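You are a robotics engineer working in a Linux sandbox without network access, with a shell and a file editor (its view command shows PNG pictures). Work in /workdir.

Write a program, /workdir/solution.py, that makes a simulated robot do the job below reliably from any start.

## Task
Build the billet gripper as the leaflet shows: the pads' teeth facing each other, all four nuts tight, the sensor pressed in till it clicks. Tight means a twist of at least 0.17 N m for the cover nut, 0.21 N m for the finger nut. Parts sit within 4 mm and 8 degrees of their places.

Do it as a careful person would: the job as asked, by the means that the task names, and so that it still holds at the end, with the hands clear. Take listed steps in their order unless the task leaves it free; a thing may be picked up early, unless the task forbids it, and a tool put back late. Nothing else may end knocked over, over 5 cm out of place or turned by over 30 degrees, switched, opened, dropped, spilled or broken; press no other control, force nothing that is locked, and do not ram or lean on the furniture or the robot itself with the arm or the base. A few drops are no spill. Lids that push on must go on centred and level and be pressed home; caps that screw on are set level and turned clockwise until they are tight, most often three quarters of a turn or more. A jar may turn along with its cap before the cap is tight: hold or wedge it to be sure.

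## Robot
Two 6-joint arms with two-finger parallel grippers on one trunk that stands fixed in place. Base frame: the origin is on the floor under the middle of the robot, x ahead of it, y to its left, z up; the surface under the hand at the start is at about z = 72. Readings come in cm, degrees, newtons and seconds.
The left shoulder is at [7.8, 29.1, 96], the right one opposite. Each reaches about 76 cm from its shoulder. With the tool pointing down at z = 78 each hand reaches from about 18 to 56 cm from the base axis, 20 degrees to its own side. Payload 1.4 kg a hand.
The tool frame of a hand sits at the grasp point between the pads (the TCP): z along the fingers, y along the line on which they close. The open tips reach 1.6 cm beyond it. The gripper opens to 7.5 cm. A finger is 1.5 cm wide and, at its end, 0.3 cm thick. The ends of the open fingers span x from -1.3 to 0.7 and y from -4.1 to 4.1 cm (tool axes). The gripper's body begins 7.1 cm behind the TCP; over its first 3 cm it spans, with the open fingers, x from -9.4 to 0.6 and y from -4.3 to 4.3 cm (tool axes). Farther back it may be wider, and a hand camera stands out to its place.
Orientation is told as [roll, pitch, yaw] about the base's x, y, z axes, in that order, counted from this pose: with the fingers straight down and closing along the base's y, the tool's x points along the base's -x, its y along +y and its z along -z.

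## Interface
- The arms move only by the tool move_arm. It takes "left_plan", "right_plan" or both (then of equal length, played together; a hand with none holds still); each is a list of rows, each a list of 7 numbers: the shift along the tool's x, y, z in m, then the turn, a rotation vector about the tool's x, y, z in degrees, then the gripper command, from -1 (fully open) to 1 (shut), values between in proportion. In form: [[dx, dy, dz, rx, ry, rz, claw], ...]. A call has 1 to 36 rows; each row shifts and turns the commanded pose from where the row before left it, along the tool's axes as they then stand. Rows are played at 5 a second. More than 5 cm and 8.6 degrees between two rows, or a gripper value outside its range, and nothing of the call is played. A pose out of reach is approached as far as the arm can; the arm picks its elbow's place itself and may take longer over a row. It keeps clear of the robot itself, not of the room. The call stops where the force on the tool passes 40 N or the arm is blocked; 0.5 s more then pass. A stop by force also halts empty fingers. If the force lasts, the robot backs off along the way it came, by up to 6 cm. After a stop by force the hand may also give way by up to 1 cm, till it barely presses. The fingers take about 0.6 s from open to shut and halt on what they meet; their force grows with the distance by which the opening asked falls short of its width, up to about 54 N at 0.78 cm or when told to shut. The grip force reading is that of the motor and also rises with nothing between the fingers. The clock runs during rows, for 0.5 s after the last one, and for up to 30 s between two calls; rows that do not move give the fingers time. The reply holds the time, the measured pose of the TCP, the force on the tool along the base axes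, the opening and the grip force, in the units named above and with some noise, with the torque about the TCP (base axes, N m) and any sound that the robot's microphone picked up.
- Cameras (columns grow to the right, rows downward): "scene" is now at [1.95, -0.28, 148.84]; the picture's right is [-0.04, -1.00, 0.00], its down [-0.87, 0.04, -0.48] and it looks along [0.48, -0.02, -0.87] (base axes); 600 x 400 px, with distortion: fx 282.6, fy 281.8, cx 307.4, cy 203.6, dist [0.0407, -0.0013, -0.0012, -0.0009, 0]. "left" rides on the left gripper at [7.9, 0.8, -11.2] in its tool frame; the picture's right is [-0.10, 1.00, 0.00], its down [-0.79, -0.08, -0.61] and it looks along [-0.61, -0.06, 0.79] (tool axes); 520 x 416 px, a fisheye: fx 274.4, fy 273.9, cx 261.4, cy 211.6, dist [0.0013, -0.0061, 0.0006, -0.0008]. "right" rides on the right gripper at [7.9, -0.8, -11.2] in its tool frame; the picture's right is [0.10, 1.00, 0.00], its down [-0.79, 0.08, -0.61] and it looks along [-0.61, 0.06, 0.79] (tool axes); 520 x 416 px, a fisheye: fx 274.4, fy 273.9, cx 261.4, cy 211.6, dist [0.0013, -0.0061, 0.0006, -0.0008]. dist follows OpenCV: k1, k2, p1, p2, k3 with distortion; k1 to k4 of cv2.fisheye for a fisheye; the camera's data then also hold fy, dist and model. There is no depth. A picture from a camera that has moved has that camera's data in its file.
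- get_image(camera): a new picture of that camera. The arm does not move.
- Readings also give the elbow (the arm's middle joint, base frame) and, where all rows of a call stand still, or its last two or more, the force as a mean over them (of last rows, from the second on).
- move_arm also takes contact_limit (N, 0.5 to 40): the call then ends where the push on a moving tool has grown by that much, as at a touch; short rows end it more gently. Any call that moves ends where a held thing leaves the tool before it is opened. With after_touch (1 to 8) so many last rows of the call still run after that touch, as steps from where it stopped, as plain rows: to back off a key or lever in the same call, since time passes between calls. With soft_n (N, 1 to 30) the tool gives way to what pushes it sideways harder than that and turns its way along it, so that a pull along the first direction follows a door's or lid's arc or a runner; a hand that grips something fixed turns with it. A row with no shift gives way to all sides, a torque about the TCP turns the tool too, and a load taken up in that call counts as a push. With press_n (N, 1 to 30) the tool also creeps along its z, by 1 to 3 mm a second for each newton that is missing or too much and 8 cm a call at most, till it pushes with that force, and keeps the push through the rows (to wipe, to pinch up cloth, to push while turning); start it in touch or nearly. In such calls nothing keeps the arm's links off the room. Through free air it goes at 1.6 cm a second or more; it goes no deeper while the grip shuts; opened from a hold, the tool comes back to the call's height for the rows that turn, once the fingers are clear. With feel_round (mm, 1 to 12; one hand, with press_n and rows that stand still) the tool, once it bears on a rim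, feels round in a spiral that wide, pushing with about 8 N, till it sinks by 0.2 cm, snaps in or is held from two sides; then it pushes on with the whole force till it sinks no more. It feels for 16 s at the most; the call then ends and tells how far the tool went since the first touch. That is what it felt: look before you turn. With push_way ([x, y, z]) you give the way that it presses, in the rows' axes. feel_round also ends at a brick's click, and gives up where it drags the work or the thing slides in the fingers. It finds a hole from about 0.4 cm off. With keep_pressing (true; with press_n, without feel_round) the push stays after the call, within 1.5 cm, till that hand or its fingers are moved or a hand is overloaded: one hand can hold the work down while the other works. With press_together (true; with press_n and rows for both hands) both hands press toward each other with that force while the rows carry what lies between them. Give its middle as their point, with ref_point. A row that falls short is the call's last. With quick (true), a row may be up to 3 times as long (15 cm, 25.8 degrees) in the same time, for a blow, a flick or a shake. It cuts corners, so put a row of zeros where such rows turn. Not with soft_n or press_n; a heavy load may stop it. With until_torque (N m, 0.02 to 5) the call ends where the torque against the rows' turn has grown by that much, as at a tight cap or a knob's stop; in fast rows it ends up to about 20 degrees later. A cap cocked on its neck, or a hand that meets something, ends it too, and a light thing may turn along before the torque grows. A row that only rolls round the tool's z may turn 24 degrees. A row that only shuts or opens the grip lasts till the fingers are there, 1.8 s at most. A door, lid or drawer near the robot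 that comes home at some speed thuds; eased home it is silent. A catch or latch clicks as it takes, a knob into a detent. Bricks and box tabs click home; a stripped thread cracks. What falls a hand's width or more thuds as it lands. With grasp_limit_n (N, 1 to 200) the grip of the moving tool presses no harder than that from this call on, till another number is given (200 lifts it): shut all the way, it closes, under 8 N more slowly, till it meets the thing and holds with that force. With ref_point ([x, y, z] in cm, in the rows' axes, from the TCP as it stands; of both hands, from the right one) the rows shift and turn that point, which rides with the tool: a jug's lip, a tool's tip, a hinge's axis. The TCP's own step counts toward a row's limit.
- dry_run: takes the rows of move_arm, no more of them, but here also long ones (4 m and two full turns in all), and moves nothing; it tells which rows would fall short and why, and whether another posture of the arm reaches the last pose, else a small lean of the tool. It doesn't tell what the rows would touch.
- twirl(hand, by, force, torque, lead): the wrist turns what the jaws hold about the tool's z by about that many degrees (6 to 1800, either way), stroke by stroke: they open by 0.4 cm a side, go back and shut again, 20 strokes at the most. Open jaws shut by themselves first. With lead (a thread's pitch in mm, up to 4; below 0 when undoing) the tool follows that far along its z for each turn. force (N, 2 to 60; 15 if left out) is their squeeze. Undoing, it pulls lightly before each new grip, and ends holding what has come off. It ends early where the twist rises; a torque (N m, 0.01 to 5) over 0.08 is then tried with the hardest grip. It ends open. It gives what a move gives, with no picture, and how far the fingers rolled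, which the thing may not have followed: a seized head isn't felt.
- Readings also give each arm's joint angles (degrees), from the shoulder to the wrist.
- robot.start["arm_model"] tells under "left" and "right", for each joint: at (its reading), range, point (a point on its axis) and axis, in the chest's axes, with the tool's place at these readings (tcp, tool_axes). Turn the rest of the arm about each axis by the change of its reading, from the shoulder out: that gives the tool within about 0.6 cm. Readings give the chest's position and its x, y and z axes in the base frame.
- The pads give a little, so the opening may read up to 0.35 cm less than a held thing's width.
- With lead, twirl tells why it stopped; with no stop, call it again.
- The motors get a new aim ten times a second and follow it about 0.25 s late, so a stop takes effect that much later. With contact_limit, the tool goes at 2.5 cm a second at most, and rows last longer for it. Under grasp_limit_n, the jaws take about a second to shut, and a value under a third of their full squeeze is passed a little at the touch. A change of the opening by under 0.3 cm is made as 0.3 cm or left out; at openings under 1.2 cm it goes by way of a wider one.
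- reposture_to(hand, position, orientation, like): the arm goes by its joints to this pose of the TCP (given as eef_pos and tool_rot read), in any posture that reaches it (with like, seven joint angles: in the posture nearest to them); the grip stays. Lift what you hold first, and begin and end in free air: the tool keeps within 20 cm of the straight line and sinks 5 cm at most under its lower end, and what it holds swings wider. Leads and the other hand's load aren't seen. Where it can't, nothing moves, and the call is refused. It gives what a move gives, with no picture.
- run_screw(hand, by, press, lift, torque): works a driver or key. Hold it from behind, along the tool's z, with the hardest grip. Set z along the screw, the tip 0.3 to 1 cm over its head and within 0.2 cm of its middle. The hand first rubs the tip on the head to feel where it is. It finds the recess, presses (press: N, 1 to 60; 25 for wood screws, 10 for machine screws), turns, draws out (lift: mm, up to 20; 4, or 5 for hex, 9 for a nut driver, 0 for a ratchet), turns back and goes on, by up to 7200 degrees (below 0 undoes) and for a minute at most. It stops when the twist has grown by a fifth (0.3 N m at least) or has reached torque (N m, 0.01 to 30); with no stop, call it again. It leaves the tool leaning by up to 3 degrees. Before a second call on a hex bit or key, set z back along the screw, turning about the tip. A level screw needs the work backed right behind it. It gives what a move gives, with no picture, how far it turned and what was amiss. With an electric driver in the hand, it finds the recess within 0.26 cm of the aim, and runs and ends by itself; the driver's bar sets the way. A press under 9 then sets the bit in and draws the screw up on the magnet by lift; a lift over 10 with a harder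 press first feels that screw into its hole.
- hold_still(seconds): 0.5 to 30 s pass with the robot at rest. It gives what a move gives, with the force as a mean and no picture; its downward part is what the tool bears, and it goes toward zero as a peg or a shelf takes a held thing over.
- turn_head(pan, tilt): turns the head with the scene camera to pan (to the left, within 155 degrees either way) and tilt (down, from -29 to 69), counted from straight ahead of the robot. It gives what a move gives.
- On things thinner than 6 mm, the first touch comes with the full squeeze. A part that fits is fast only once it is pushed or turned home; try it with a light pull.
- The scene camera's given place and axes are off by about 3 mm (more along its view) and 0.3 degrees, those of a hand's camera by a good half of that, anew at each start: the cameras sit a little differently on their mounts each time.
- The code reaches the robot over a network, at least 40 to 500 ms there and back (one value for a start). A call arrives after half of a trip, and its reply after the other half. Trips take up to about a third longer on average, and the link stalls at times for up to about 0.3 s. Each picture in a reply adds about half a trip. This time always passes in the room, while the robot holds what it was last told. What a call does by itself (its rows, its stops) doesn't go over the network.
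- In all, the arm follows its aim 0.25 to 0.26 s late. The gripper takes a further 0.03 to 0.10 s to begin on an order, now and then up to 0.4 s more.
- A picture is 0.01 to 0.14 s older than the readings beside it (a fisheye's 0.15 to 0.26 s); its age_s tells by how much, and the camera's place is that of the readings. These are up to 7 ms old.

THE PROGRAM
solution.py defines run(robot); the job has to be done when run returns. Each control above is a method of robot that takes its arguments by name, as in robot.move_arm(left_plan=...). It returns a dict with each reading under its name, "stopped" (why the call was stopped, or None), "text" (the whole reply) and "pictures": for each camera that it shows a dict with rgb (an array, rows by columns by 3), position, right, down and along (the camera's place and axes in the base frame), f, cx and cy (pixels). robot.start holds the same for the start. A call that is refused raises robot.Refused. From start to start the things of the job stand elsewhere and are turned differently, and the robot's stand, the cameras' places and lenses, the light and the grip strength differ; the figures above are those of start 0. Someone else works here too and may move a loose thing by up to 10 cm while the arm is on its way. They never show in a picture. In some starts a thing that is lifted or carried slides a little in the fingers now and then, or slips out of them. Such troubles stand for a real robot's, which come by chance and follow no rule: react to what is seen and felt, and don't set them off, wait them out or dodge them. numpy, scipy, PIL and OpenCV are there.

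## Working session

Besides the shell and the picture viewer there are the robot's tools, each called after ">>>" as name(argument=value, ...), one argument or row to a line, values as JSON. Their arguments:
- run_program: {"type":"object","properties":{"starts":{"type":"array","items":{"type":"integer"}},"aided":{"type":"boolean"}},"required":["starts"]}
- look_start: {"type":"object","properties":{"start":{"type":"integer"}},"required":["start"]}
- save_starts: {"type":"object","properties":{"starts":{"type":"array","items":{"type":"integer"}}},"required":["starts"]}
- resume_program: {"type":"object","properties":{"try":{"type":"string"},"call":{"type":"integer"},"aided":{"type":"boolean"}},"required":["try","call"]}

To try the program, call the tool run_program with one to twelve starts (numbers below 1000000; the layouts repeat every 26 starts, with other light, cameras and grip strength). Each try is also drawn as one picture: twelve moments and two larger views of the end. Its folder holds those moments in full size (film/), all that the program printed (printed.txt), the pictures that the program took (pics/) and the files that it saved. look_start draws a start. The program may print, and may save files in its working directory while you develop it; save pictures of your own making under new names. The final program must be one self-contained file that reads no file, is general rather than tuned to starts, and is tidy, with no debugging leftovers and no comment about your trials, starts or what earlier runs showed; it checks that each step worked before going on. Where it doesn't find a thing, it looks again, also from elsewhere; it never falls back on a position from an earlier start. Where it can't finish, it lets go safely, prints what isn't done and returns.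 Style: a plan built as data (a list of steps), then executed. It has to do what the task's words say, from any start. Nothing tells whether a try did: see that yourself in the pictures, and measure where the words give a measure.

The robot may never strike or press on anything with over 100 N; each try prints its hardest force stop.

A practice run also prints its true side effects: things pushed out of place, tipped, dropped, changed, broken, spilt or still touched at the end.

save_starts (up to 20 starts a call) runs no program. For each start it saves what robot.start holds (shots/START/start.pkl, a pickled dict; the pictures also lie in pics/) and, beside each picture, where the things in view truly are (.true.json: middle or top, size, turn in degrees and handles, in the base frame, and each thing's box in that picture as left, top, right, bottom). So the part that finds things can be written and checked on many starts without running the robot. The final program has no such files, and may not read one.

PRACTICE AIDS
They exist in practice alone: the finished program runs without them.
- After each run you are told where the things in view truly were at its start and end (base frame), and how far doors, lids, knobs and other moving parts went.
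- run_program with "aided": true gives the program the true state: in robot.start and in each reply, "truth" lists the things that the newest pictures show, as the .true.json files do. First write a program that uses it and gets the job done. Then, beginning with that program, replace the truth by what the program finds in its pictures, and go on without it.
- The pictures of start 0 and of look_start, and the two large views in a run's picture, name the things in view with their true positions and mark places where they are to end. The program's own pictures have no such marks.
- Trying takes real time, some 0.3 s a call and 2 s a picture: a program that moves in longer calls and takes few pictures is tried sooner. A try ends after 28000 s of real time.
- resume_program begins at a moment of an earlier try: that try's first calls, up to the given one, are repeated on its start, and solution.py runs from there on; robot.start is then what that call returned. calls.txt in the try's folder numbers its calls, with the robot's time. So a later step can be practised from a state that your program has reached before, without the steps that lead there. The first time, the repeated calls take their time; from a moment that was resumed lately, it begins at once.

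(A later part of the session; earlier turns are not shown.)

```bash
cd /workdir; cat dev.py; cat ed.py
```

```text
"""development helpers: tracing, drawing, state saving"""
import sys,pickle,time,os,traceback
import main
from main import *
np.set_printoptions(precision=2,suppress=True,linewidth=220)
class Spy:
    def __init__(s,robot): s._r=robot; s.calls=0; s.start=robot.start; s.Refused=robot.Refused; s.truth=None; s.npic=0; s.time=0
    def __getattr__(s,n):
        if n.startswith('_'): raise AttributeError(n)
        f=getattr(s._r,n)
        def g(**k):
            r=f(**k); s.calls+=1; s.npic+=n=='get_image'; s.time=r.get('time',s.time)
            if r.get("truth"): s.truth=r["truth"]
            extra=[l for l in r['text'].split('\n') if not l.startswith(('left','right','chest','head','time','stops so'))]
            if extra and n!='get_image': print('   #%d %s: %s'%(s.calls,n,extra))
            return r
        return g
TRUE={'piston':'piston','slider':'slider','cover':'plate','cover nut':'cover nut','finger':'gripper finger','finger nut':'finger nut','pad':'pad','sensor':'sensor'}
ROUTE=[]; QUIET=set(); SPY=[None]; SAVE=[True]
def overlay(picture,items,size=420,gain=1.4):
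    a=np.clip(255*(picture.rgb[:,:,::-1]/255.*gain)**0.8,0,255).astype(np.uint8)
    U=np.vstack([picture.outline(sh,T,o)[1] for sh,T,o in items]+[np.zeros((0,2))]); h,w=a.shape[:2]
    c=(max(0,int(U[:,0].min())-14),max(0,int(U[:,1].min())-14),min(w,int(U[:,0].max())+14),min(h,int(U[:,1].max())+14)) if len(U) else (0,0,w,h)
    k=size/max(c[2]-c[0],c[3]-c[1]); a=cv2.resize(a[c[1]:c[3],c[0]:c[2]],None,fx=k,fy=k,interpolation=cv2.INTER_CUBIC)
    for u in (U-c[:2]+.5)*k-.5: cv2.circle(a,(int(u[0]*16),int(u[1]*16)),13,(0,0,255),-1,cv2.LINE_AA,4)
    return a[::-1,::-1].copy() if picture.fisheye else a
def trace(what,*a):
    c=SPY[0].calls if SPY[0] else 0
    if what=='measure':
        picture,thing,fit,blur,surprise=a
        if SPY[0] and picture.arm:
            with open('meas.pkl','ab') as f: pickle.dump(dict(c=c,arm=picture.arm.name,q=picture.arm.q,cmd=picture.arm.command,mount=picture.arm.mount,kind=thing.kind.name,held=thing.holder and thing.holder.name,T=fit.pose,told=fit.told,quality=fit.quality,npic=SPY[0].npic),f)
        if thing.kind.name not in QUIET or surprise>3.5 or fit.quality<.55: print('  #%d %s sees %s%s q%.2f n%d blur %.1f surprise %.1f'%(c,picture.arm.name[0] if picture.arm else 'head',thing.kind.name,'(held)' if thing.holder else '',fit.quality,fit.amount,blur,surprise))
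        if SAVE[0]:
            os.makedirs('m',exist_ok=True); im=overlay(picture,[(thing.kind.shape,fit.pose,thing)]); cv2.putText(im,'%d q%.2f'%(c,fit.quality),(3,14),0,.5,(0,255,255),1); cv2.imwrite('m/%04d_%s.jpg'%(c,thing.kind.name.replace(' ','')),im)
    elif what=='route': ROUTE.append(a[0]); del ROUTE[:-18]
    elif what=='trouble': save(a[0],'t%d'%c); traceback.print_exc(limit=-4,file=sys.stdout) if 'free way' in str(sys.exc_info()[1]) else 0
    elif what=='done':
        save(a[0],str(a[1]))
        if a[1]==0: stock(a[0])
        else: tru(a[0],TRUE[STEPS[a[1]-1].kind.name])
    else: print('#%d'%c,what,*[np.round(x,2) if isinstance(x,(float,np.floating)) else x for x in a])
main.trace=trace
def spy(robot): SPY[0]=Spy(robot); return SPY[0]
KINDS={k.name:k for k in PARTS+(HOUSING,BLOCK)}
class P(pickle.Pickler):
    def persistent_id(s,o):
        if isinstance(o,Kind): return o.name
        if isinstance(o,Spy): return 'robot'
        if isinstance(o,Step): return '#'+o.name
class U(pickle.Unpickler):
    def persistent_load(s,i): return SPY[0] if i=='robot' else next(s for s in STEPS if s.name==i[1:]) if i[0]=='#' else KINDS[i]
def save(b,tag):
    with open('state_%s.pkl'%tag,'wb') as f: P(f).dump((b,SPY[0].calls))
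    print('== saved',tag,'at call',SPY[0].calls,'time',SPY[0].time,'real %.0f'%(time.time()-T0))
def load(run,tag):
    b,c=U(open('/workdir/runs/%s/state_%s.pkl'%(run,tag),'rb')).load()
    if SPY[0]: SPY[0].calls=c
    K=b.knowledge
    if len(K.errors)<K.SIZE:
        ix=np.r_[0:30,36:66,72:K.SIZE]; e=np.zeros(K.SIZE); e[ix]=K.errors; D=np.zeros((K.SIZE,K.SIZE)); D[np.ix_(ix,ix)]=K.doubt; K.errors,K.doubt=e,D
        b.arms[0].slot=slice(0,36); b.arms[1].slot=slice(36,72)
        for t in K.things: t.slot=slice(t.slot.start+12,t.slot.stop+12)
    b.knowledge.arms=b.arms; b.__class__=Builder
    for a in b.arms: a.barred=getattr(a,'barred',[]); a.backlash=getattr(a,'backlash',np.zeros(6)); a.rest=aim((22,54*a.side,99),55*a.side,0)
    if not hasattr(b,'paper'): b.paper=np.zeros(EXTENT,bool)
    b.last_seen=getattr(b,'last_seen',{}); b.refuted=getattr(b,'refuted',[]); b.upset=getattr(b,'upset',set())
    for t in b.knowledge.things: t.missed=getattr(t,'missed',[])
    for s in STEPS:
        if s.name in b.built: b.built[s.name].step=s
    return b
def fresh(robot):
    b=Builder(robot); b.survey(); b.built['housing']=b.housing; stock(b)
    for a in b.arms: b.calibrate(a); b.park(a)
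    print(b.housing.pose[:3,3],heading(b.housing.pose),[b.knowledge.errors[a.slot][[0,1,2,3,4,5,24,25,26]] for a in b.arms])
    return b
def tru(b,name):
    for t in SPY[0].truth or []:
        if name in t['name']: print('   TRUE',t['name'],t['centre'],t['yaw'],t['tilt'])
def heading(T,k=0): return np.arctan2(T[1,k],T[0,k])/RAD
def stock(b):
    print('stock:','; '.join('%s %.2f %s %.0f'%(t.kind.name,t.score,t.centre().round(1),heading(t.world(),2*(t.kind is SENSOR))) for t in b.knowledge.things))
T0=time.time()

def meas(run):
    out=[]
    with open('/workdir/runs/%s/meas.pkl'%run,'rb') as f:
        while True:
            try: out.append(pickle.load(f))
            except EOFError: return out

_play=Arm.play; LOUD=[False]
def play(self,*c,**k):
    c0,q0=self.command.copy(),self.q.copy(); r=_play(self,*c,**k)
    with open('play.pkl','ab') as f: pickle.dump(dict(c=SPY[0].calls,arm=self.name,c0=c0,q0=q0,c1=self.command.copy(),q1=self.q.copy(),n=len(c),k=k,load=self.load and self.load.kind.name,force=self.reply[self.name+'_force'],torque=self.reply[self.name+'_torque'],opening=self.opening),f)
    if LOUD[0]: print('   #%d dc'%SPY[0].calls,self.command-c0,'dq',self.q-q0,'lag',self.command-self.q)
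    return r
Arm.play=play
def plays(run):
    out=[]
    with open('/workdir/runs/%s/play.pkl'%run,'rb') as f:
        while True:
            try: out.append(pickle.load(f))
            except EOFError: return out
_follow=Arm.follow
def follow(self,*r,**k):
    a=r[-2] if len(r)>1 else self.q; res=_follow(self,*r,**k)
    if r:
      with open('follow.pkl','ab') as f: pickle.dump(dict(c=SPY[0].calls,arm=self.name,a=a,b=r[-1],q=self.q,cmd=self.command,k=k,load=self.load and self.load.kind.name,com=None if self.load is None else apply(self.load.pose,self.load.kind.middle),by=sys._getframe(1).f_code.co_name+'/'+sys._getframe(2).f_code.co_name),f)
    return res
Arm.follow=follow
def logs(run,name):
    out=[]
    try:
      with open('/workdir/runs/%s/%s.pkl'%(run,name),'rb') as f:
        while True: out.append(pickle.load(f))
    except (EOFError,FileNotFoundError): return out
def snap(b,a,name,point=None,r=70,k=4):
    p=b.picture(a); im=np.clip(255*(p.rgb[:,:,::-1]/255.*1.4)**0.75,0,255).astype(np.uint8)
    if point is not None:
        u=p.project(apply(inverse(b.camera(p)),point)); im=cv2.resize(cv2.getRectSubPix(im,(2*r,2*r),(float(u[0]),float(u[1]))),None,fx=k,fy=k,interpolation=cv2.INTER_CUBIC)
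    cv2.imwrite('s_%s.png'%name,im[::-1,::-1] if a else im)

def go(robot,run=None,k=0,upto=13):
    robot=spy(robot); QUIET.update(KINDS)
    if run is None: return main.run(robot)
    b=load(run,str(k))
    if k==0: persist(b,lambda:b.clear_for(STEPS))
    for i in range(k,upto):
        persist(b,lambda:STEPS[i].action(b,STEPS[i])); trace('done',b,i+1)
    if upto==13: b.finish()
    return b

NM={'wedge piston':PISTON,'cover plate':COVER,'jaw slider':SLIDER,'gripper finger':FINGER,'toothed pad':PAD,'cover nut':COVER_NUT,'finger nut':FINGER_NUT,'jaw sensor':SENSOR}
def verdict():
    r=SPY[0]; r.get_image(camera='scene'); T=r.truth or []
    c=[t for t in T if t['name']=='cover plate']
    if not c: return 'no cover seen'
    h=min((shift(*c[0]['centre'][:2],72)@turn('z',a) for a in (0,-45,45)),key=lambda h:abs((heading(h)+90-c[0]['yaw']+90)%180-90)); out=[]
    for s in STEPS:
        p=apply(h@place_in_housing(s),s.kind.middle); o=[np.array(t['centre'])-p for t in T if NM.get(t['name']) is s.kind]
        d=min(o,key=np.linalg.norm) if o else None
        if d is None or np.linalg.norm(d)>.22: out.append('%s %s'%(s.name,'unseen' if d is None else d.round(1)))
    return '; '.join(out)
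def full(robot,*a,**k):
    import resource
    keep=sys.stdout; sys.stdout=open('log.txt','w',buffering=1)
    try: go(robot,*a,**k); v=verdict()
    except Exception: traceback.print_exc(file=sys.stdout); v='CRASH '+traceback.format_exc()[-300:]
    sys.stdout.close(); sys.stdout=keep
    L=[l.strip()[:110] for l in open('log.txt') if l.startswith(('Trouble','Not done','The hands'))]
    print('\n'.join(L[:8])); print('OFF:',v,'| cpu %.0f real %.0f MB %.0f'%(time.process_time(),time.time()-T0,resource.getrusage(0).ru_maxrss/1e3))

def tumble(b,thing,k):
    """practice only: lays a thing in rest k"""
    kind=thing.kind
    def plan(fav=None):
        ob=b.obstacles(thing); options=grasps(kind,[kind.rests[kind.attitude(thing.pose)],kind.rests[k]]); after=[g._replace(tool=g.held,span=g.grip.width) for g in options]; best=None
        sites=b.free_spots(thing,[kind.rests[k]],3,5)[0]
        for a in b.arms:
            s=site_costs(kind,[thing.pose],a,options,ob,2.5); e=site_costs(kind,sites,a,after,ob,3.0); tot=s[0]+e[0]-.7*(a is fav)
            i,g=np.unravel_index(tot.argmin(),tot.shape)
            if np.isfinite(tot[i,g]) and (best is None or tot[i,g]<best.cost):
                A=thing.pose@s[1][0,g]; B=sites[i]@e[1][i,g]
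                best=Carry(tot[i,g],a,options[g],Stop(A,A@options[g].tool,s[2][0,g]),Stop(B,B@after[g].tool,e[2][i,g]),False)
        return best
    for _ in range(3):
        c=plan()
        if not c: print('no plan to tumble',kind.name,k); return False
        c=b.take(thing,c,plan)
        if c: b.set_down(c.arm,c.target); return True
        thing=min(b.loose(kind),key=lambda t:np.linalg.norm(t.centre()-thing.centre()))
def shots(b,thing,tag):
    """practice only: close pictures for offline work"""
    point=thing.centre(); arm=min(b.arms,key=lambda a:np.linalg.norm(shoulder(a.side)-point)); out=[]
    tools,costs=(np.concatenate(p) for p in zip(*(b.viewpoints(arm,point,d) for d in (21,26)))); rays=(tools@arm.mount)[:,:3,3]-point; seen=[]
    for _ in range(3):
        nov=np.min([np.linalg.norm(rays-r,axis=1) for r in seen]+[np.full(len(rays),12)],0); k=np.argmax(nov-costs-8*ramp(rays[:,2]/np.linalg.norm(rays,axis=1),.8,.2)); seen.append(rays[k])
        arm.claw=-1.; b.travel(arm,tools[k]); p,_=b.look(arm); b.screen(p,loose=False); cam=b.camera(p); p.arm=None; p.screens=[(None,*s[1:]) for s in p.screens]
        tr=min((t for t in SPY[0].truth if NM.get(t['name']) is thing.kind),key=lambda t:np.linalg.norm(np.array(t['centre'])-point))
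        out.append(dict(p=p,cam=cam,kind=thing.kind.name,pose=thing.pose.copy(),truth=tr,table=b.table()))
    print('SHOT',tag,thing.kind.name,thing.kind.attitude(thing.pose),point,tr['centre'],tr['yaw'],tr['tilt'])
    pickle.dump(out,open('shot_%s.pkl'%tag,'wb'))
def sub(f,a,b,n=1):
    import glob
    f=glob.glob('/workdir/src/%s*'%f)[0] if isinstance(f,int) else f
    s=open(f).read(); assert a in s,(f,a); open(f,'w').write(s.replace(a,b,n))
def between(f,a,z,b):
    import glob
    f=glob.glob('/workdir/src/%s*'%f)[0] if isinstance(f,int) else f
    s=open(f).read(); i=s.index(a); j=s.index(z,i+1) if z else len(s); open(f,'w').write(s[:i]+b+s[j:])
```

```bash
cd /workdir; cat src/5_plan.py src/6_look.py
```

```text
# ---------------------------------------------------------------- obstacles and grasps

def hand_points():
    """Points on the hand as x, y, z and the side of the finger that carries them; those near the tips first."""
    tips, rest = [], []
    for a, b in zip(FINGER_OUTLINE, FINGER_OUTLINE[1:]):
        near = min(a[1], b[1]) >= -3
        for x, z, thick in np.linspace(a, b, 2 + int(np.hypot(*(b - a)[:2]) / (0.4 if near else 1.2)))[1:]:
            (tips if near else rest).extend((x, side * y, z, side) for side in (1, -1) for y in (0, thick))
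    rest += [(x, y, -6.3, 0) for x in np.linspace(-9.4, 0.7, 7) for y in np.linspace(-5.2, 5.2, 7)]
    rest += [(x, y, -9.5, 0) for x in (-9.4, -4.4, 0.7) for y in (-5.2, 0, 5.2)]
    rest += [(x, y, z, 0) for z in (-12, -15, -18, -21) for x, y, _ in circle(-4.4, 0, 3.6, 0, 8)]
    rest += [(x, y, z, 0) for x, z in ((8.8, -10.5), (7, -11.9), (10.1, -12.3), (8.4, -13.6)) for y in (-1.7, 0, 1.7)]
    rest += [(x, 0, -11.6, 0) for x in (1.5, 3, 4.5, 6)]
    return np.array(tips + rest), len(tips)


HAND, TIP_POINTS = hand_points()
SHELF = Shape()
SHELF.solid('dark', square(-15, 14.9, -42.8, 42.8, 79), square(-15, 14.9, -42.8, 42.8, 85))


class Obstacles:
    """A height map of what stands on the table."""

    CELL = 0.2

    def __init__(self, things, wall, level):
        self.heights = np.full((EXTENT * CELL / self.CELL).astype(int), level, np.float32)
        solids = [apply(thing.pose, solid.corners) for thing in things for solid in thing.kind.shape.solids]
        for corners in sorted(solids, key=lambda corners: corners[:, 2].max()):
            fill(self.heights, cells(corners, self.CELL), float(corners[:, 2].max()))
        for corners in wall:
            fill(self.heights, cells(corners, self.CELL), float(corners[:, 2].max()))
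        self.grown = {}

    def above(self, points, margin):
        """How far each point is over whatever lies within the margin of it."""
        if margin not in self.grown:
            self.grown[margin] = cv2.dilate(self.heights, disc(round(margin / self.CELL)))
        i, j = np.moveaxis(np.clip(np.round(cells(points, self.CELL)).astype(int), 0, np.array(self.heights.shape) - 1), -1, 0)
        return points[..., 2] - self.grown[margin][i, j]

    def clearance(self, tools, openings, margin=0.2, carried=np.zeros((0, 3))):
        """The least height of the hand, and of what it carries, over the obstacles, for each tool pose."""
        R, p = np.swapaxes(tools[:, :3, :3], 1, 2), tools[:, None, :3, 3]
        points = HAND[:, :3] @ R + p + HAND[:, 3:] * R[:, None, 1] * np.reshape(openings, (-1, 1, 1)) / 2
        least = np.minimum(self.above(points[:, :TIP_POINTS], margin).min(1),
                           self.above(points[:, TIP_POINTS:], margin + 0.6).min(1) - 0.3)
        return np.minimum(least, self.above(carried @ R + p, margin).min(1, initial=99))


# `tool` is the tool's pose in the thing's frame before the jaws shut, `held` the same afterwards.
Grasp = namedtuple('Grasp', 'tool held span grip')
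Stop = namedtuple('Stop', 'thing tool opening')
Carry = namedtuple('Carry', 'cost arm grasp source target final')


def tilt_of(tools):
    return np.arctan2(-tools[..., 2, 0], -tools[..., 2, 2]) / RAD


def level(tools):
    """Whether the jaws close along the level, with the fingers leaning no more than the hand's shape allows."""
    return (np.abs(tools[..., 2, 1]) < 0.1) & (tilt_of(tools) > -41) & (tilt_of(tools) < 76)


def grasps(kind, rests=None):
    """All the ways to hold a thing in these rests that keep the fingertips off the table."""
    rests, options = rests or kind.rests[:1], []
    flips = (0,) if len(kind.spins) > 1 and all(rest[2, 2] > 0.99 for rest in rests) else (0, 180)
    for grip, flip, lean in product(kind.grips, flips, range(-180, 180, 5)):
        centred = pose(grip.point) @ turn('z', grip.across) @ turn('x', 90 * grip.endwise) @ aim((0, 0, 0), flip, lean) @ shift(z=-TIP)
        span, lifts = (grip.width + 2.4 * np.sin(abs(grip.skew) * RAD)) / np.cos(grip.skew * RAD), []
        for rest in rests:
            if not level(rest @ centred):
                continue
            lifts.append(max(0.14 - apply(rest @ centred, HAND[:TIP_POINTS, :3])[:, 2].min(), 0))
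            held, pivot = inverse(rest) @ shift(z=lifts[-1]) @ rest @ centred, inverse(rest) @ pose(apply(rest, grip.point))
            fingers = apply(held, HAND[:, :3] + np.outer(HAND[:, 3], (0, grip.width / 2 + 0.1, 0)))
            if lifts[-1] < 0.9 and lifts[-1] not in lifts[:-1] and not kind.shape.holds(fingers).any():
                options.append(Grasp(pivot @ turn('z', grip.skew) @ inverse(pivot) @ held, held, min(span, 5.9), grip))
    return options


def posture_cost(arm, tools, lift, stretch=2.0, ahead=0.0):
    """How awkward these tool poses are for an arm; infinite where they, or the poses above them, are out of reach.
    Close to the body, the pose above may lie so far ahead."""
    q = arm.joints_at(shift(z=lift) @ tools)
    left = np.minimum(arm.room_at(tools), np.max([arm.room_at(shift(x, 0, lift) @ tools) for x in {0, ahead}], 0))
    cost = ((tilt_of(tools) - 15) / 35) ** 2 + stretch * ramp(q[..., 2], 70, 25) ** 2 + ((q[..., 4] - 90) / 45) ** 2 \
        + (q[..., 5] / 130) ** 2 + 2 * ramp(left, 10, 2) ** 2
    return np.where(left > 2, cost, np.inf)


def site_costs(kind, sites, arm, options, obstacles, lift, seating=False):
    """For each pose of the thing and each grasp: the cost, the best equivalent pose's turn, and the jaws' opening."""
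    loose = len(sites) == 1 and not seating
    spins = range(0, 360, 5) if kind.spins == ROUND and loose else kind.spins
    spins = turn('z', np.array(spins if abs(sites[0][2, 2]) > 0.9 else [0]))
    tools = np.array(sites)[:, None, None] @ spins @ np.array([grasp.tool for grasp in options])[:, None]
    cost, todo = np.full(tools.shape[:3], np.inf), level(tools)
    cost[todo] = posture_cost(arm, tools[todo], lift, 4.0 if seating else 2.0, 1.5 * loose)
    if len(sites) > 1:
        cost[(cost > 4) | (cost > cost.min(2, keepdims=True))] = np.inf
    spans = np.broadcast_to(np.array([grasp.span for grasp in options])[:, None], cost.shape)
    openings, todo = np.zeros(cost.shape), np.isfinite(cost)
    todo[todo] = obstacles.clearance(shift(z=lift) @ tools[todo], spans[todo] + 1.6) > 0.1
    cost[~todo] = np.inf
    for slack, margin, extra in ((1.6, 0.6, 0), (1.6, 0.2, 0.4), (0.9, 0.2, 1.2), (0.45, 0, 2.0))[:3 + seating]:
        free = todo.copy()
        free[todo] = obstacles.clearance(tools[todo], spans[todo] + slack, margin) > 0.05
        cost[free] += extra
        openings[free] = spans[free] + slack
        todo &= ~free
    cost[todo] = np.inf
    best = cost.argmin(2)[..., None]
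    return (np.take_along_axis(cost, best, 2)[..., 0] + [grasp.grip.cost / 2 for grasp in options],
            spins[best[..., 0]], np.take_along_axis(openings, best, 2)[..., 0])


def plan_carry(thing, seat, rise, relays, arms, obstacles, favourite=None, aside=False):
    """The first carry of the cheapest way to the seat, straight or by setting the thing down in between.
    The relays are the poses in which it could be set down, in one list for each of its rests."""
    kind, source = thing.kind, thing.pose
    options = grasps(kind, kind.way_up(source))
    after = [grasp._replace(tool=grasp.held, span=grasp.grip.width) for grasp in options]
    starts = [site_costs(kind, [source], arm, options, obstacles, 2.5) for arm in arms]
    seated = [grasp._replace(tool=shift(z=grasp.grip.short or 0) @ grasp.tool) for grasp in after]
    ends = [site_costs(kind, [seat], arm, seated, obstacles, rise + 0.3, True) for arm in arms]
    direct = np.array([2 * end[0][0] for end in ends]) + [np.inf if grasp.grip.short is None else 0 for grasp in options]
    onward, via = direct, np.full(direct.shape, -1)
    if relays:
        batches = [batch for sites in relays for batch in np.array_split(sites, 1 + len(sites) // 20)]
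        stops = [[np.concatenate(parts) for parts in zip(*(site_costs(kind, sites, arm, after, obstacles, 3.0) for sites in batches))]
                 for arm in arms]
        costs, relays = np.array([stop[0] for stop in stops]), sum(relays, [])
        for _ in range(3):
            by_relay = costs + (costs + onward[:, None]).min((0, 2))[:, None] + 3
            via = np.where(by_relay.min(1) < direct, by_relay.argmin(1), -1)
            onward = np.minimum(direct, by_relay.min(1))
        if aside:
            onward, via = by_relay.min(1), by_relay.argmin(1)
    total = np.array([start[0][0] - 0.7 * (arm is favourite) for start, arm in zip(starts, arms)]) + onward \
        + [2 * thing.missed.count(grasp.grip) for grasp in options]
    a, g = np.unravel_index(total.argmin(), total.shape)
    if not np.isfinite(total[a, g]):
        return None

    def stop(table, site, k, grasp):
        T = site @ table[1][k, g]
        return Stop(T, T @ grasp.tool, table[2][k, g])

    k = via[a, g]
    target = stop(ends[a], seat, 0, after[g]) if k < 0 else stop(stops[a], relays[k], k, after[g])
    return Carry(total[a, g], arms[a], options[g], stop(starts[a], source, 0, options[g]), target, k < 0)



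def plan_shove(thing, ways, arms, obstacles, with_thing):
    """The easiest of these ways to shove a thing, with the shut fingertips, to where it can be picked up.
    Gives the arm, the tool's pose behind the thing and the tool's way from there."""
    kind, options, best = thing.kind, grasps(thing.kind, thing.kind.way_up(thing.pose)), (np.inf, None)
    corners = apply(thing.pose, kind.shape.corners())
    foot, height = np.r_[thing.centre()[:2], corners[:, 2].min()], min(np.ptp(corners[:, 2]), 2)
    outline = ConvexHull((corners - foot)[:, :2]).equations
    tools = np.array([aim(foot, heading, tilt) @ turn('z', roll) @ shift(z=-1.6)
                      for heading in range(-180, 180, 15) for tilt in (-30, -15, 0, 15, 30, 45, 55, 60, 65) for roll in (0, 50, -50)])
    for way in ways:
        if min(obstacles.above(corners + k * way, 0).min() for k in (0.3, 0.6, 1)) < -0.3:
            continue
        ahead = way / np.linalg.norm(way)
        after = min(site_costs(kind, [pose(way) @ thing.pose], arm, options, obstacles, 2.5)[0].min() for arm in arms) \
            + np.linalg.norm(way) / 4
        edge = 1 / (outline[:, :2] @ ahead[:2] / outline[:, 2]).max()
        for arm, behind in product(arms, (0.4, 1, 1.8, 2.6)) if after < best[0] else ():
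            starts, stroke = pose(-(edge + behind) * ahead) @ tools, way + behind * ahead
            starts = starts[arm.room_at(shift(z=1) @ starts) > 2]
            lifts = 0.2 - with_thing.clearance(starts, 0, 0.2 * (behind > 0.5))
            starts[:, 2, 3] += lifts
            costs = after + 3 * lifts / height + 2 * (behind < 0.5) + sum(posture_cost(arm, pose(k * stroke) @ starts, 2) for k in (0, 1)) / 4
            costs[(lifts > height + 0.2) | (np.min([obstacles.clearance(pose(k * stroke) @ starts, 0) for k in (0.3, 0.6, 1)], 0) < 0.1)] = np.inf
            if costs.min(initial=np.inf) < best[0]:
                best = costs.min(), (arm, starts[costs.argmin()], stroke)
    return best[1]

# ---------------------------------------------------------------- looking and getting about

APART = 2.5


def legs_through(corners):
    return [np.linspace(a, b, 2 + int(np.abs(b - a).max() / 1.5)) for a, b in zip(corners, corners[1:])]


class Bench:
    """The work place: what stands where, how to look at it, and how to get a hand there."""

    def __init__(self, robot):
        self.robot, self.knowledge = robot, Knowledge()
        self.arms = [Arm(robot, name, self.knowledge) for name in SIDES]
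        self.housing, self.top, self.paper, self.allowed, self.wall = None, None, None, None, []
        self.last_seen, self.upset, self.refuted = {}, set(), []
        for arm in self.arms:
            picture = self.picture(arm)
            arm.mount = inverse(arm.told) @ picture.told
            self.measure_mount(picture)
            arm.resync()

    def other(self, arm):
        return self.arms[arm is self.arms[0]]

    def loose(self, kind=None):
        return [thing for thing in self.knowledge.things
                if not thing.fitted and thing.holder is None and kind in (None, thing.kind)]

    def table(self):
        return TABLE if self.housing is None else self.housing.pose[2, 3] - 0.12

    def needed(self, kind):
        return kind.count - sum(thing.kind is kind for thing in self.knowledge.things if thing.fitted or thing.holder)

    def spares(self, kind):
        """The likeliest loose things of a kind, no more of them than are still needed."""
        return sorted(self.loose(kind), key=lambda thing: -thing.score)[:self.needed(kind)]

    def standing(self):
        """All that stands on the table, without the doubtful finds of a kind whose number is full."""
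        return [thing for thing in self.knowledge.things if thing.holder is None
                and (thing.fitted or thing.score > 0.58 and self.needed(thing.kind) or thing in self.spares(thing.kind))]

    def obstacles(self, *without):
        things = [thing for thing in self.standing() if thing not in without]
        return Obstacles(things, self.wall, self.table())

    # -------- pictures

    def picture(self, arm):
        """A new picture from a hand's camera, or from the head's for None, once the arm has stopped swaying."""
        time.sleep(0.3)
        camera = arm.name if arm else 'scene'
        picture = Picture(self.robot.get_image(camera=camera)['pictures'][camera])
        picture.arm = arm
        return picture

    def camera(self, picture):
        return self.knowledge.camera(picture.arm, picture)[0]

    def screen(self, picture, loose=True):
        """Notes what may block the picture's view: the arms and the things known so far."""
        back = inverse(self.camera(picture))
        picture.screens = [(thing, thing.kind.shape, back @ thing.world(), 0.08) for thing in self.knowledge.things
                           if loose or thing.fitted or thing.holder]
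        for arm in self.arms:
            picture.screens.append((None, gripper_shape(arm.opening), back @ arm.tool(), 0.15 if picture.arm else 2))
            if arm is not picture.arm:
                picture.screens.append((None, arm.shape(), back, 0.5))
        picture.screens.append((None, SHELF, back, 0.5))

    def measure(self, picture, thing, least=0.45, trust=True):
        """Fits a thing's edges near where it is expected and learns from that; tells whether it was there."""
        self.screen(picture)
        shape = thing.kind.shape
        expected, H, doubt = self.knowledge.expect(picture.arm, picture, thing)
        points, pixels, _, weights = picture.outline(shape, expected, thing)
        if weights.sum() < (50 if thing is self.housing else 10):
            return None
        motion = picture.motion(expected, points, pixels)
        blur = np.sqrt(np.einsum('nij,jk,nik->n', motion, doubt, motion).mean())
< truncated lines 271-297 >
...bt, start, None, (4, 2.5, 1.5, 1, 0.7, 0.7))
                   for start in (None, picture.slide(FINGERTIPS, expected, 10))), key=lambda fit: fit.quality)
        if fit.quality > 0.55:
            self.knowledge.learn(expected, H, doubt, fit)

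    def look(self, arm, *things):
        """Takes a picture and measures the housing, where it is near, and these things in it."""
        picture = self.picture(arm)
        if np.linalg.norm(self.camera(picture)[:3, 3] - self.housing.centre()) < 38:
            self.measure(picture, self.housing)
        return picture, [self.measure(picture, thing) for thing in things]

    def take_stock(self, picture, centre=None, radius=None):
        """Replaces what is known of the loose things in view by what the picture shows."""
        self.screen(picture, loose=False)
        camera = self.camera(picture)
        view = TopView(picture, camera, self.top, centre, radius)
        inside = np.ones(EXTENT, bool) if centre is None else np.linalg.norm((places() - centre)[..., :2], axis=2) < radius - 3
        known = self.loose()
        fitted = [thing.kind for thing in self.knowledge.things if thing.fitted]
        kinds = [kind for kind in PARTS + (BLOCK,) if fitted.count(kind) < kind.count]
        for find in view.find(kinds, self.allowed & inside, [kind for kind in self.upset if picture.arm or kind.size.max() > 4]):
            where = apply(find.pose, find.kind.middle)
            if self.paper[tuple(np.clip(cells(where).astype(int), 0, EXTENT - 1))]:
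                continue
            clear = picture.shows(apply(inverse(camera) @ find.pose, find.kind.shape.points)).mean()
            twins = [thing for thing in known if thing.kind is find.kind
                     and np.linalg.norm(thing.centre() - where) < 2 + find.kind.size.max() / 4]
            if twins:
                known.remove(twins[0])
                if clear < 0.6 or (twins[0].verified and not picture.arm and np.linalg.norm(twins[0].centre() - where) < 1):
                    continue
            elif find.score < 0.45 or len(self.knowledge.things) >= 23 or not picture.arm and any(
                    kind is find.kind and np.linalg.norm(place - where) < 3 for kind, place in self.refuted):
                continue
            thing = twins[0] if twins else self.knowledge.add(find.kind, find.pose)
            self.put(thing, find.pose)
            thing.score = find.score
            thing.verified = bool(picture.arm) and np.linalg.norm(camera[:3, 3] - where) < 30 and clear > 0.6
        for thing in known:
            where, points = thing.centre(), apply(inverse(camera) @ thing.pose, thing.kind.shape.points)
            near = centre is None or np.linalg.norm((where - centre)[:2]) < radius - 3 - thing.kind.size.max() / 2
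            if near and picture.shows(points).mean() > 0.8 and (picture.arm or thing.kind is not BLOCK):
                self.knowledge.things.remove(thing)
                if picture.arm and thing.kind in self.upset:
                    self.refuted.append((thing.kind, where))
        return view

    def put(self, thing, T, slack=0.6):
        """Notes that a thing rests, in the way that is nearest to this pose, on the table or on the housing's base plate."""
        rest = thing.kind.rests[thing.kind.attitude(T)]
        axis = 0 if abs(rest[2, 2]) > 0.9 else 2
        heading = (np.arctan2(T[1, axis], T[0, axis]) - np.arctan2(rest[1, axis], rest[0, axis])) / RAD
        laid = shift(z=self.table()) @ turn('z', heading if thing.kind.period(rest) else 0) @ rest
        laid = shift(*(apply(T, thing.kind.middle) - apply(laid, thing.kind.middle))[:2]) @ laid
        over = (np.abs(apply(inverse(self.housing.pose) @ laid, thing.kind.shape.points))[:, :2] < PLATE[:2]).all(1).mean()
        over *= thing.kind in self.upset
        lean = 0.1 + 40 * (0 < over < 0.8) / thing.kind.size.max()
        self.knowledge.lay(thing, shift(z=PLATE[2] * min(1.5 * over, 1)) @ laid,
                           spread(slack, slack, 0.3 if over else 0.03, lean, lean, 8 * slack), self.housing)

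    # -------- the head's view

    def face(self, point):
        self.robot.turn_head(pan=float(np.arctan2(point[1], point[0]) / RAD),
                             tilt=float(min(np.arctan2(149 - TABLE, np.hypot(*point[:2])) / RAD, 68)))
        self.knowledge.head_moved()

    def find_housing(self):
        for target in (None, (52, 0), (40, -35), (40, 35), (15, -50), (15, 50)):
            if target:
                self.face(target)
            picture = self.picture(None)
            self.screen(picture)
            finds = TopView(picture, picture.told).find([HOUSING])
            if finds and finds[0].score > 0.5:
                self.housing = self.knowledge.add(HOUSING, finds[0].pose)
                self.housing.fitted = True
                self.knowledge.lay(self.housing, finds[0].pose, spread(1, 1, 0.2, 0.02, 0.02, 2))
                return
        raise Trouble('the housing is nowhere to be seen')

    def map_table(self, picture):
        """Finds the extent of the table top and the leaflet that stands on it."""
        self.screen(picture, loose=False)
        view = TopView(picture, self.camera(picture))
        back, left, _ = np.moveaxis(apply(inverse(self.housing.pose), places()), -1, 0)
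        paper = ((view.colours['white'] > 0.5) & (back > 7) & (back < 60) & (np.abs(left) < 38)).astype(np.uint8)
        outlines, _ = cv2.findContours(cv2.morphologyEx(paper, cv2.MORPH_CLOSE, disc(3)), cv2.RETR_EXTERNAL, cv2.CHAIN_APPROX_SIMPLE)
        cv2.drawContours(paper, outlines, -1, 1, -1)
        paper &= cv2.dilate(cv2.morphologyEx(paper, cv2.MORPH_OPEN, disc(15)), disc(8))
        if paper.any():
            spots = cv2.convexHull(np.argwhere(paper))[:, 0]
            fill(paper, spots, 1)
            foot = np.c_[CORNER + spots * CELL, np.full(len(spots), TABLE + 2)]
            self.wall = [foot + k * (0.8 * self.housing.pose[:3, 0] + 2 * UP) for k in range(14)]
        near = (np.abs(back) < 36) & (np.abs(left) < 56)
        bare = cv2.morphologyEx((view.colours['table'] > 0.5).astype(np.uint8), cv2.MORPH_OPEN, disc(6))
        top = np.zeros_like(bare)
        fill(top, np.argwhere((bare > 0) & near & (paper == 0)), 1)
        self.paper = paper > 0
        self.top = (top > 0) & (paper == 0) & (view.seen > 0)
        self.allowed = near & (cv2.erode(paper, disc(10)) == 0) & ((cv2.dilate(top, disc(10)) > 0) | (view.seen == 0))

    def survey(self):
        """With the arms out of the way, sees from the head where everything is; gives the places in plain view."""
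        self.park(*self.arms)
        if self.housing is None:
            self.find_housing()
            self.face(apply(self.housing.pose, (-5, 0, 0)))
        picture = self.picture(None)
        self.measure(picture, self.housing, 0.3)
        if self.top is None:
            self.map_table(picture)
        return self.take_stock(picture).seen > 0

    # -------- moving

    def raised(self, arm, T, height, nearer=0.0):
        """The pose lifted to a height, and moved towards or from the shoulder as far as the reach demands."""
        inward = shoulder(arm.side)[:2] - T[:2, 3]
        options = np.array([shift(*((nearer + back) * inward / np.linalg.norm(inward)), max(height - T[2, 3], 0)) @ T
                            for back in sorted(np.arange(-12, 20, 0.5), key=abs)])
        return next(iter(options[arm.room_at(options) > 1.5]), T)

    def over(self, arm, T, height):
        return self.raised(arm, T, T[2, 3] + height)

    def apart(self, arm, q):
        """The least room between the two arms, with this one at q."""
        a, b = arm.balls(q), self.other(arm).balls()
        return (np.linalg.norm(a[:, None, :3] - b[:, :3], axis=2) - a[:, None, 3] - b[:, 3]).min()

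    def route(self, arm, goal):
        """The corners of a free way in joint angles, no higher than the obstacles demand, and its room from the other arm."""
        obstacles, start = self.obstacles(), arm.tool()
        carried = arm.carried()
        top, home = max(start[2, 3], goal[2, 3]), aim(shoulder(arm.side) + (28, 0, 4), 0, 10)
        ways = [(top + rise, nearer, []) for rise in (0, 2, 4, 7, 10, 14, 18, 23) for nearer in (0, 4)[:1 + (rise > 3)]]
        routes = ([self.raised(arm, start, height, nearer), *via, self.raised(arm, goal, height, nearer)]
                  for height, nearer, via in ways + [(92, 0, [home]), (100, 0, [home]), (96, 6, [home])])
        distance, angle = gap(start, goal)
        margin, height = (0.4, 0.3) if distance < 2.5 and angle < 12 else (1.2, 1.0)
        best, apart = None, min(self.apart(arm, arm.true_joints()), APART + 1)
        for route in routes:
            corners = [arm.true_joints()] + [arm.joints_at(T) for T in route + [goal]]
            if not np.isfinite(corners).all():
                continue
            legs = legs_through(corners)
            tools = [arm.tool(leg) for leg in legs]
            middle, free = np.vstack(tools[1:-1]), arm.room_at(np.vstack(tools))
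            ends = [obstacles.clearance(leg, arm.opening, 0.2, carried) for leg in (tools[0], tools[-1][::-1])]
            nearest = min(self.apart(arm, q) for q in np.vstack(legs)[::3]) if self.other(arm).out() else np.inf
            faults = [height - obstacles.clearance(middle, arm.opening, margin, carried).min(),
                      (TABLE + 7.5 - arm.lowest(middle).min()) / 12 * (distance > 10),
                      (min(free[0], free[-1], 1.5) - free.min() - 0.5) / 2,
                      *(min(heights[0], 0.3) - heights.min() - 0.2 for heights in ends),
                      0.2 - obstacles.clearance(middle, arm.opening, 0.2, carried).min()]
            if nearest < 10 and max(faults[1:]) < 0.8 and not arm.gets_past(corners[1:]):
                nearest = -np.inf
            fault = max(0.7 * np.tanh(max(faults[0], apart - nearest - 0.3) / 2), *faults[1:])
            trace('route', faults)
            if best is None or fault < best[0]:
                best = fault, corners, nearest
            if fault <= 0:
                break
        if best is None or best[0] > 0.8:
            raise Trouble('no free way for the %s hand' % arm.name)
        return best[1:]

    def lowered(self, arm, corners):
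        """The same way as low as is safe, so that a load that slips has not far to fall.
        It stays above the loose things round it, since someone may have moved them."""
        tools = arm.tool(np.vstack(legs_through(corners)))
        tops = [apply(thing.pose, thing.kind.shape.corners())[:, 2].max() for thing in self.loose()
                if np.linalg.norm(tools[:, :2, 3] - thing.centre()[:2], axis=1).min() < 18]
        obstacles, load = self.obstacles(), np.array([apply(T, arm.carried()) for T in tools])
        spare = np.min([obstacles.clearance(tools, arm.opening, 2.4), obstacles.above(load, 5).min(1),
                        arm.lowest(tools) - max([self.table() + 2.1] + tops)], 0) - 1.2
        drops = [(arm.room_at(shift(z=-drop) @ tools) > 1.5) & (drop <= spare) for drop in np.arange(0.5, 25, 0.5)]
        heights = tools[:, 2, 3] - 0.5 * np.cumprod(drops, 0).sum(0)
        heights[[0, -1]] = tools[[0, -1], 2, 3]
        marks = np.array([apply(T, [(0, 0, 0), (0, 8, 0), (-8, 0, -6)])[:, :2] for T in tools])
        along = np.r_[0, np.cumsum(np.linalg.norm(np.diff(marks, axis=0), axis=2).max(1))]
        tools[:, 2, 3] = np.minimum(tools[:, 2, 3], (heights - 1.5 * np.abs(along[:, None] - along)).max(1))
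        kept = [0]
        for k in range(1, len(tools) - 1):
            if max(np.divide(gap(tools[kept[-1]], tools[k + 1]), (2.5, 4.5))) > 1 and gap(tools[kept[-1]], tools[k])[0] > 0.3:
                kept.append(k)
        return [*arm.joints_at(tools[kept]), corners[-1]]

    def travel(self, arm, goal, wait=3, beside=False):
        """Takes the tool to a pose in free air, with the other arm out of the way unless it is to work beside it."""
        if not beside:
            self.park(self.other(arm))
        corners, _ = self.route(arm, goal)
        if arm.load and not beside:
            corners = self.lowered(arm, corners)
        readings = [q - arm.error(q) for before, q in zip(corners, corners[1:]) if np.abs(q - before).max() > 0.05]
        why = arm.follow(*readings, pace=1.0 if arm.load is None else 0.6, wait=wait)
        if why:
            raise Trouble('the %s hand was stopped on its way: %s' % (arm.name, why))
        if np.abs(arm.command - arm.q - arm.trail(arm.q, 0)).max() > 4:
            arm.resync()
            if gap(arm.tool(), goal)[0] > 3:
                if not beside:
                    arm.bar(goal)
                raise Trouble('the %s hand falls short of its goal' % arm.name)

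    def park(self, *arms):
        """Takes arms to their rests, the one with the freer way first."""
        arms = [arm for arm in arms if arm.out()]
        if len(arms) > 1:
            arms.sort(key=lambda arm: -self.route(arm, arm.rest)[1])
        for arm in arms:
            self.travel(arm, arm.rest, wait=0, beside=True)
            arm.resync()

    def viewpoints(self, arm, point, distance, margin=3.0):
        """Tool poses from which the hand's camera sees a point from this far, with the cost of each."""
        ahead = (7.9 - 0.37 * distance, 0, 0.93 * distance - 11.2)
        tools = np.array([aim(point, heading, tilt) @ shift(*ahead @ -np.eye(3))
                          for heading in range(-180, 180, 10) for tilt in range(-30, 51, 10)])
        costs = posture_cost(arm, tools, 0)
        costs[self.obstacles().clearance(tools, WIDEST, margin) < margin] = np.inf
        return tools[np.isfinite(costs)], costs[np.isfinite(costs)]

    def calibrate(self, arm):
        """Looks at the housing from several sides, which teaches the filter the arm's errors."""
        point = apply(self.housing.pose, (0, 0, 4))
        tools, costs = (np.concatenate(parts) for parts in zip(*(self.viewpoints(arm, point, d, 4.0) for d in (22, 28, 34))))
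        angles, chosen = arm.joints_at(tools), []
        for _ in range(min(7, len(tools))):
            novelty = np.min([np.linalg.norm((angles - angles[k]) * [1, 1, 1, 1, 1, 0.6], axis=1) for k in chosen] or [0 * costs], 0)
            distance = np.linalg.norm(tools[:, :3, 3] - point, axis=1)
            chosen.append(int(np.argmax(novelty - 6 * costs - 1.5 * distance)))
        seen = 0
        while chosen:
            k = chosen.pop(int(np.argmin([np.abs(angles[k] - arm.q).max() for k in chosen])) if seen else 0)
            if arm.room_at(tools[k]) < 1.5:
                continue
            self.travel(arm, tools[k])
            picture = self.picture(arm)
            if seen < 3:
                self.measure_mount(picture)
            seen += bool(self.measure(picture, self.housing))
        if len(tools) and seen < 3:
            raise Trouble('the %s hand\'s camera does not find the housing' % arm.name)
```

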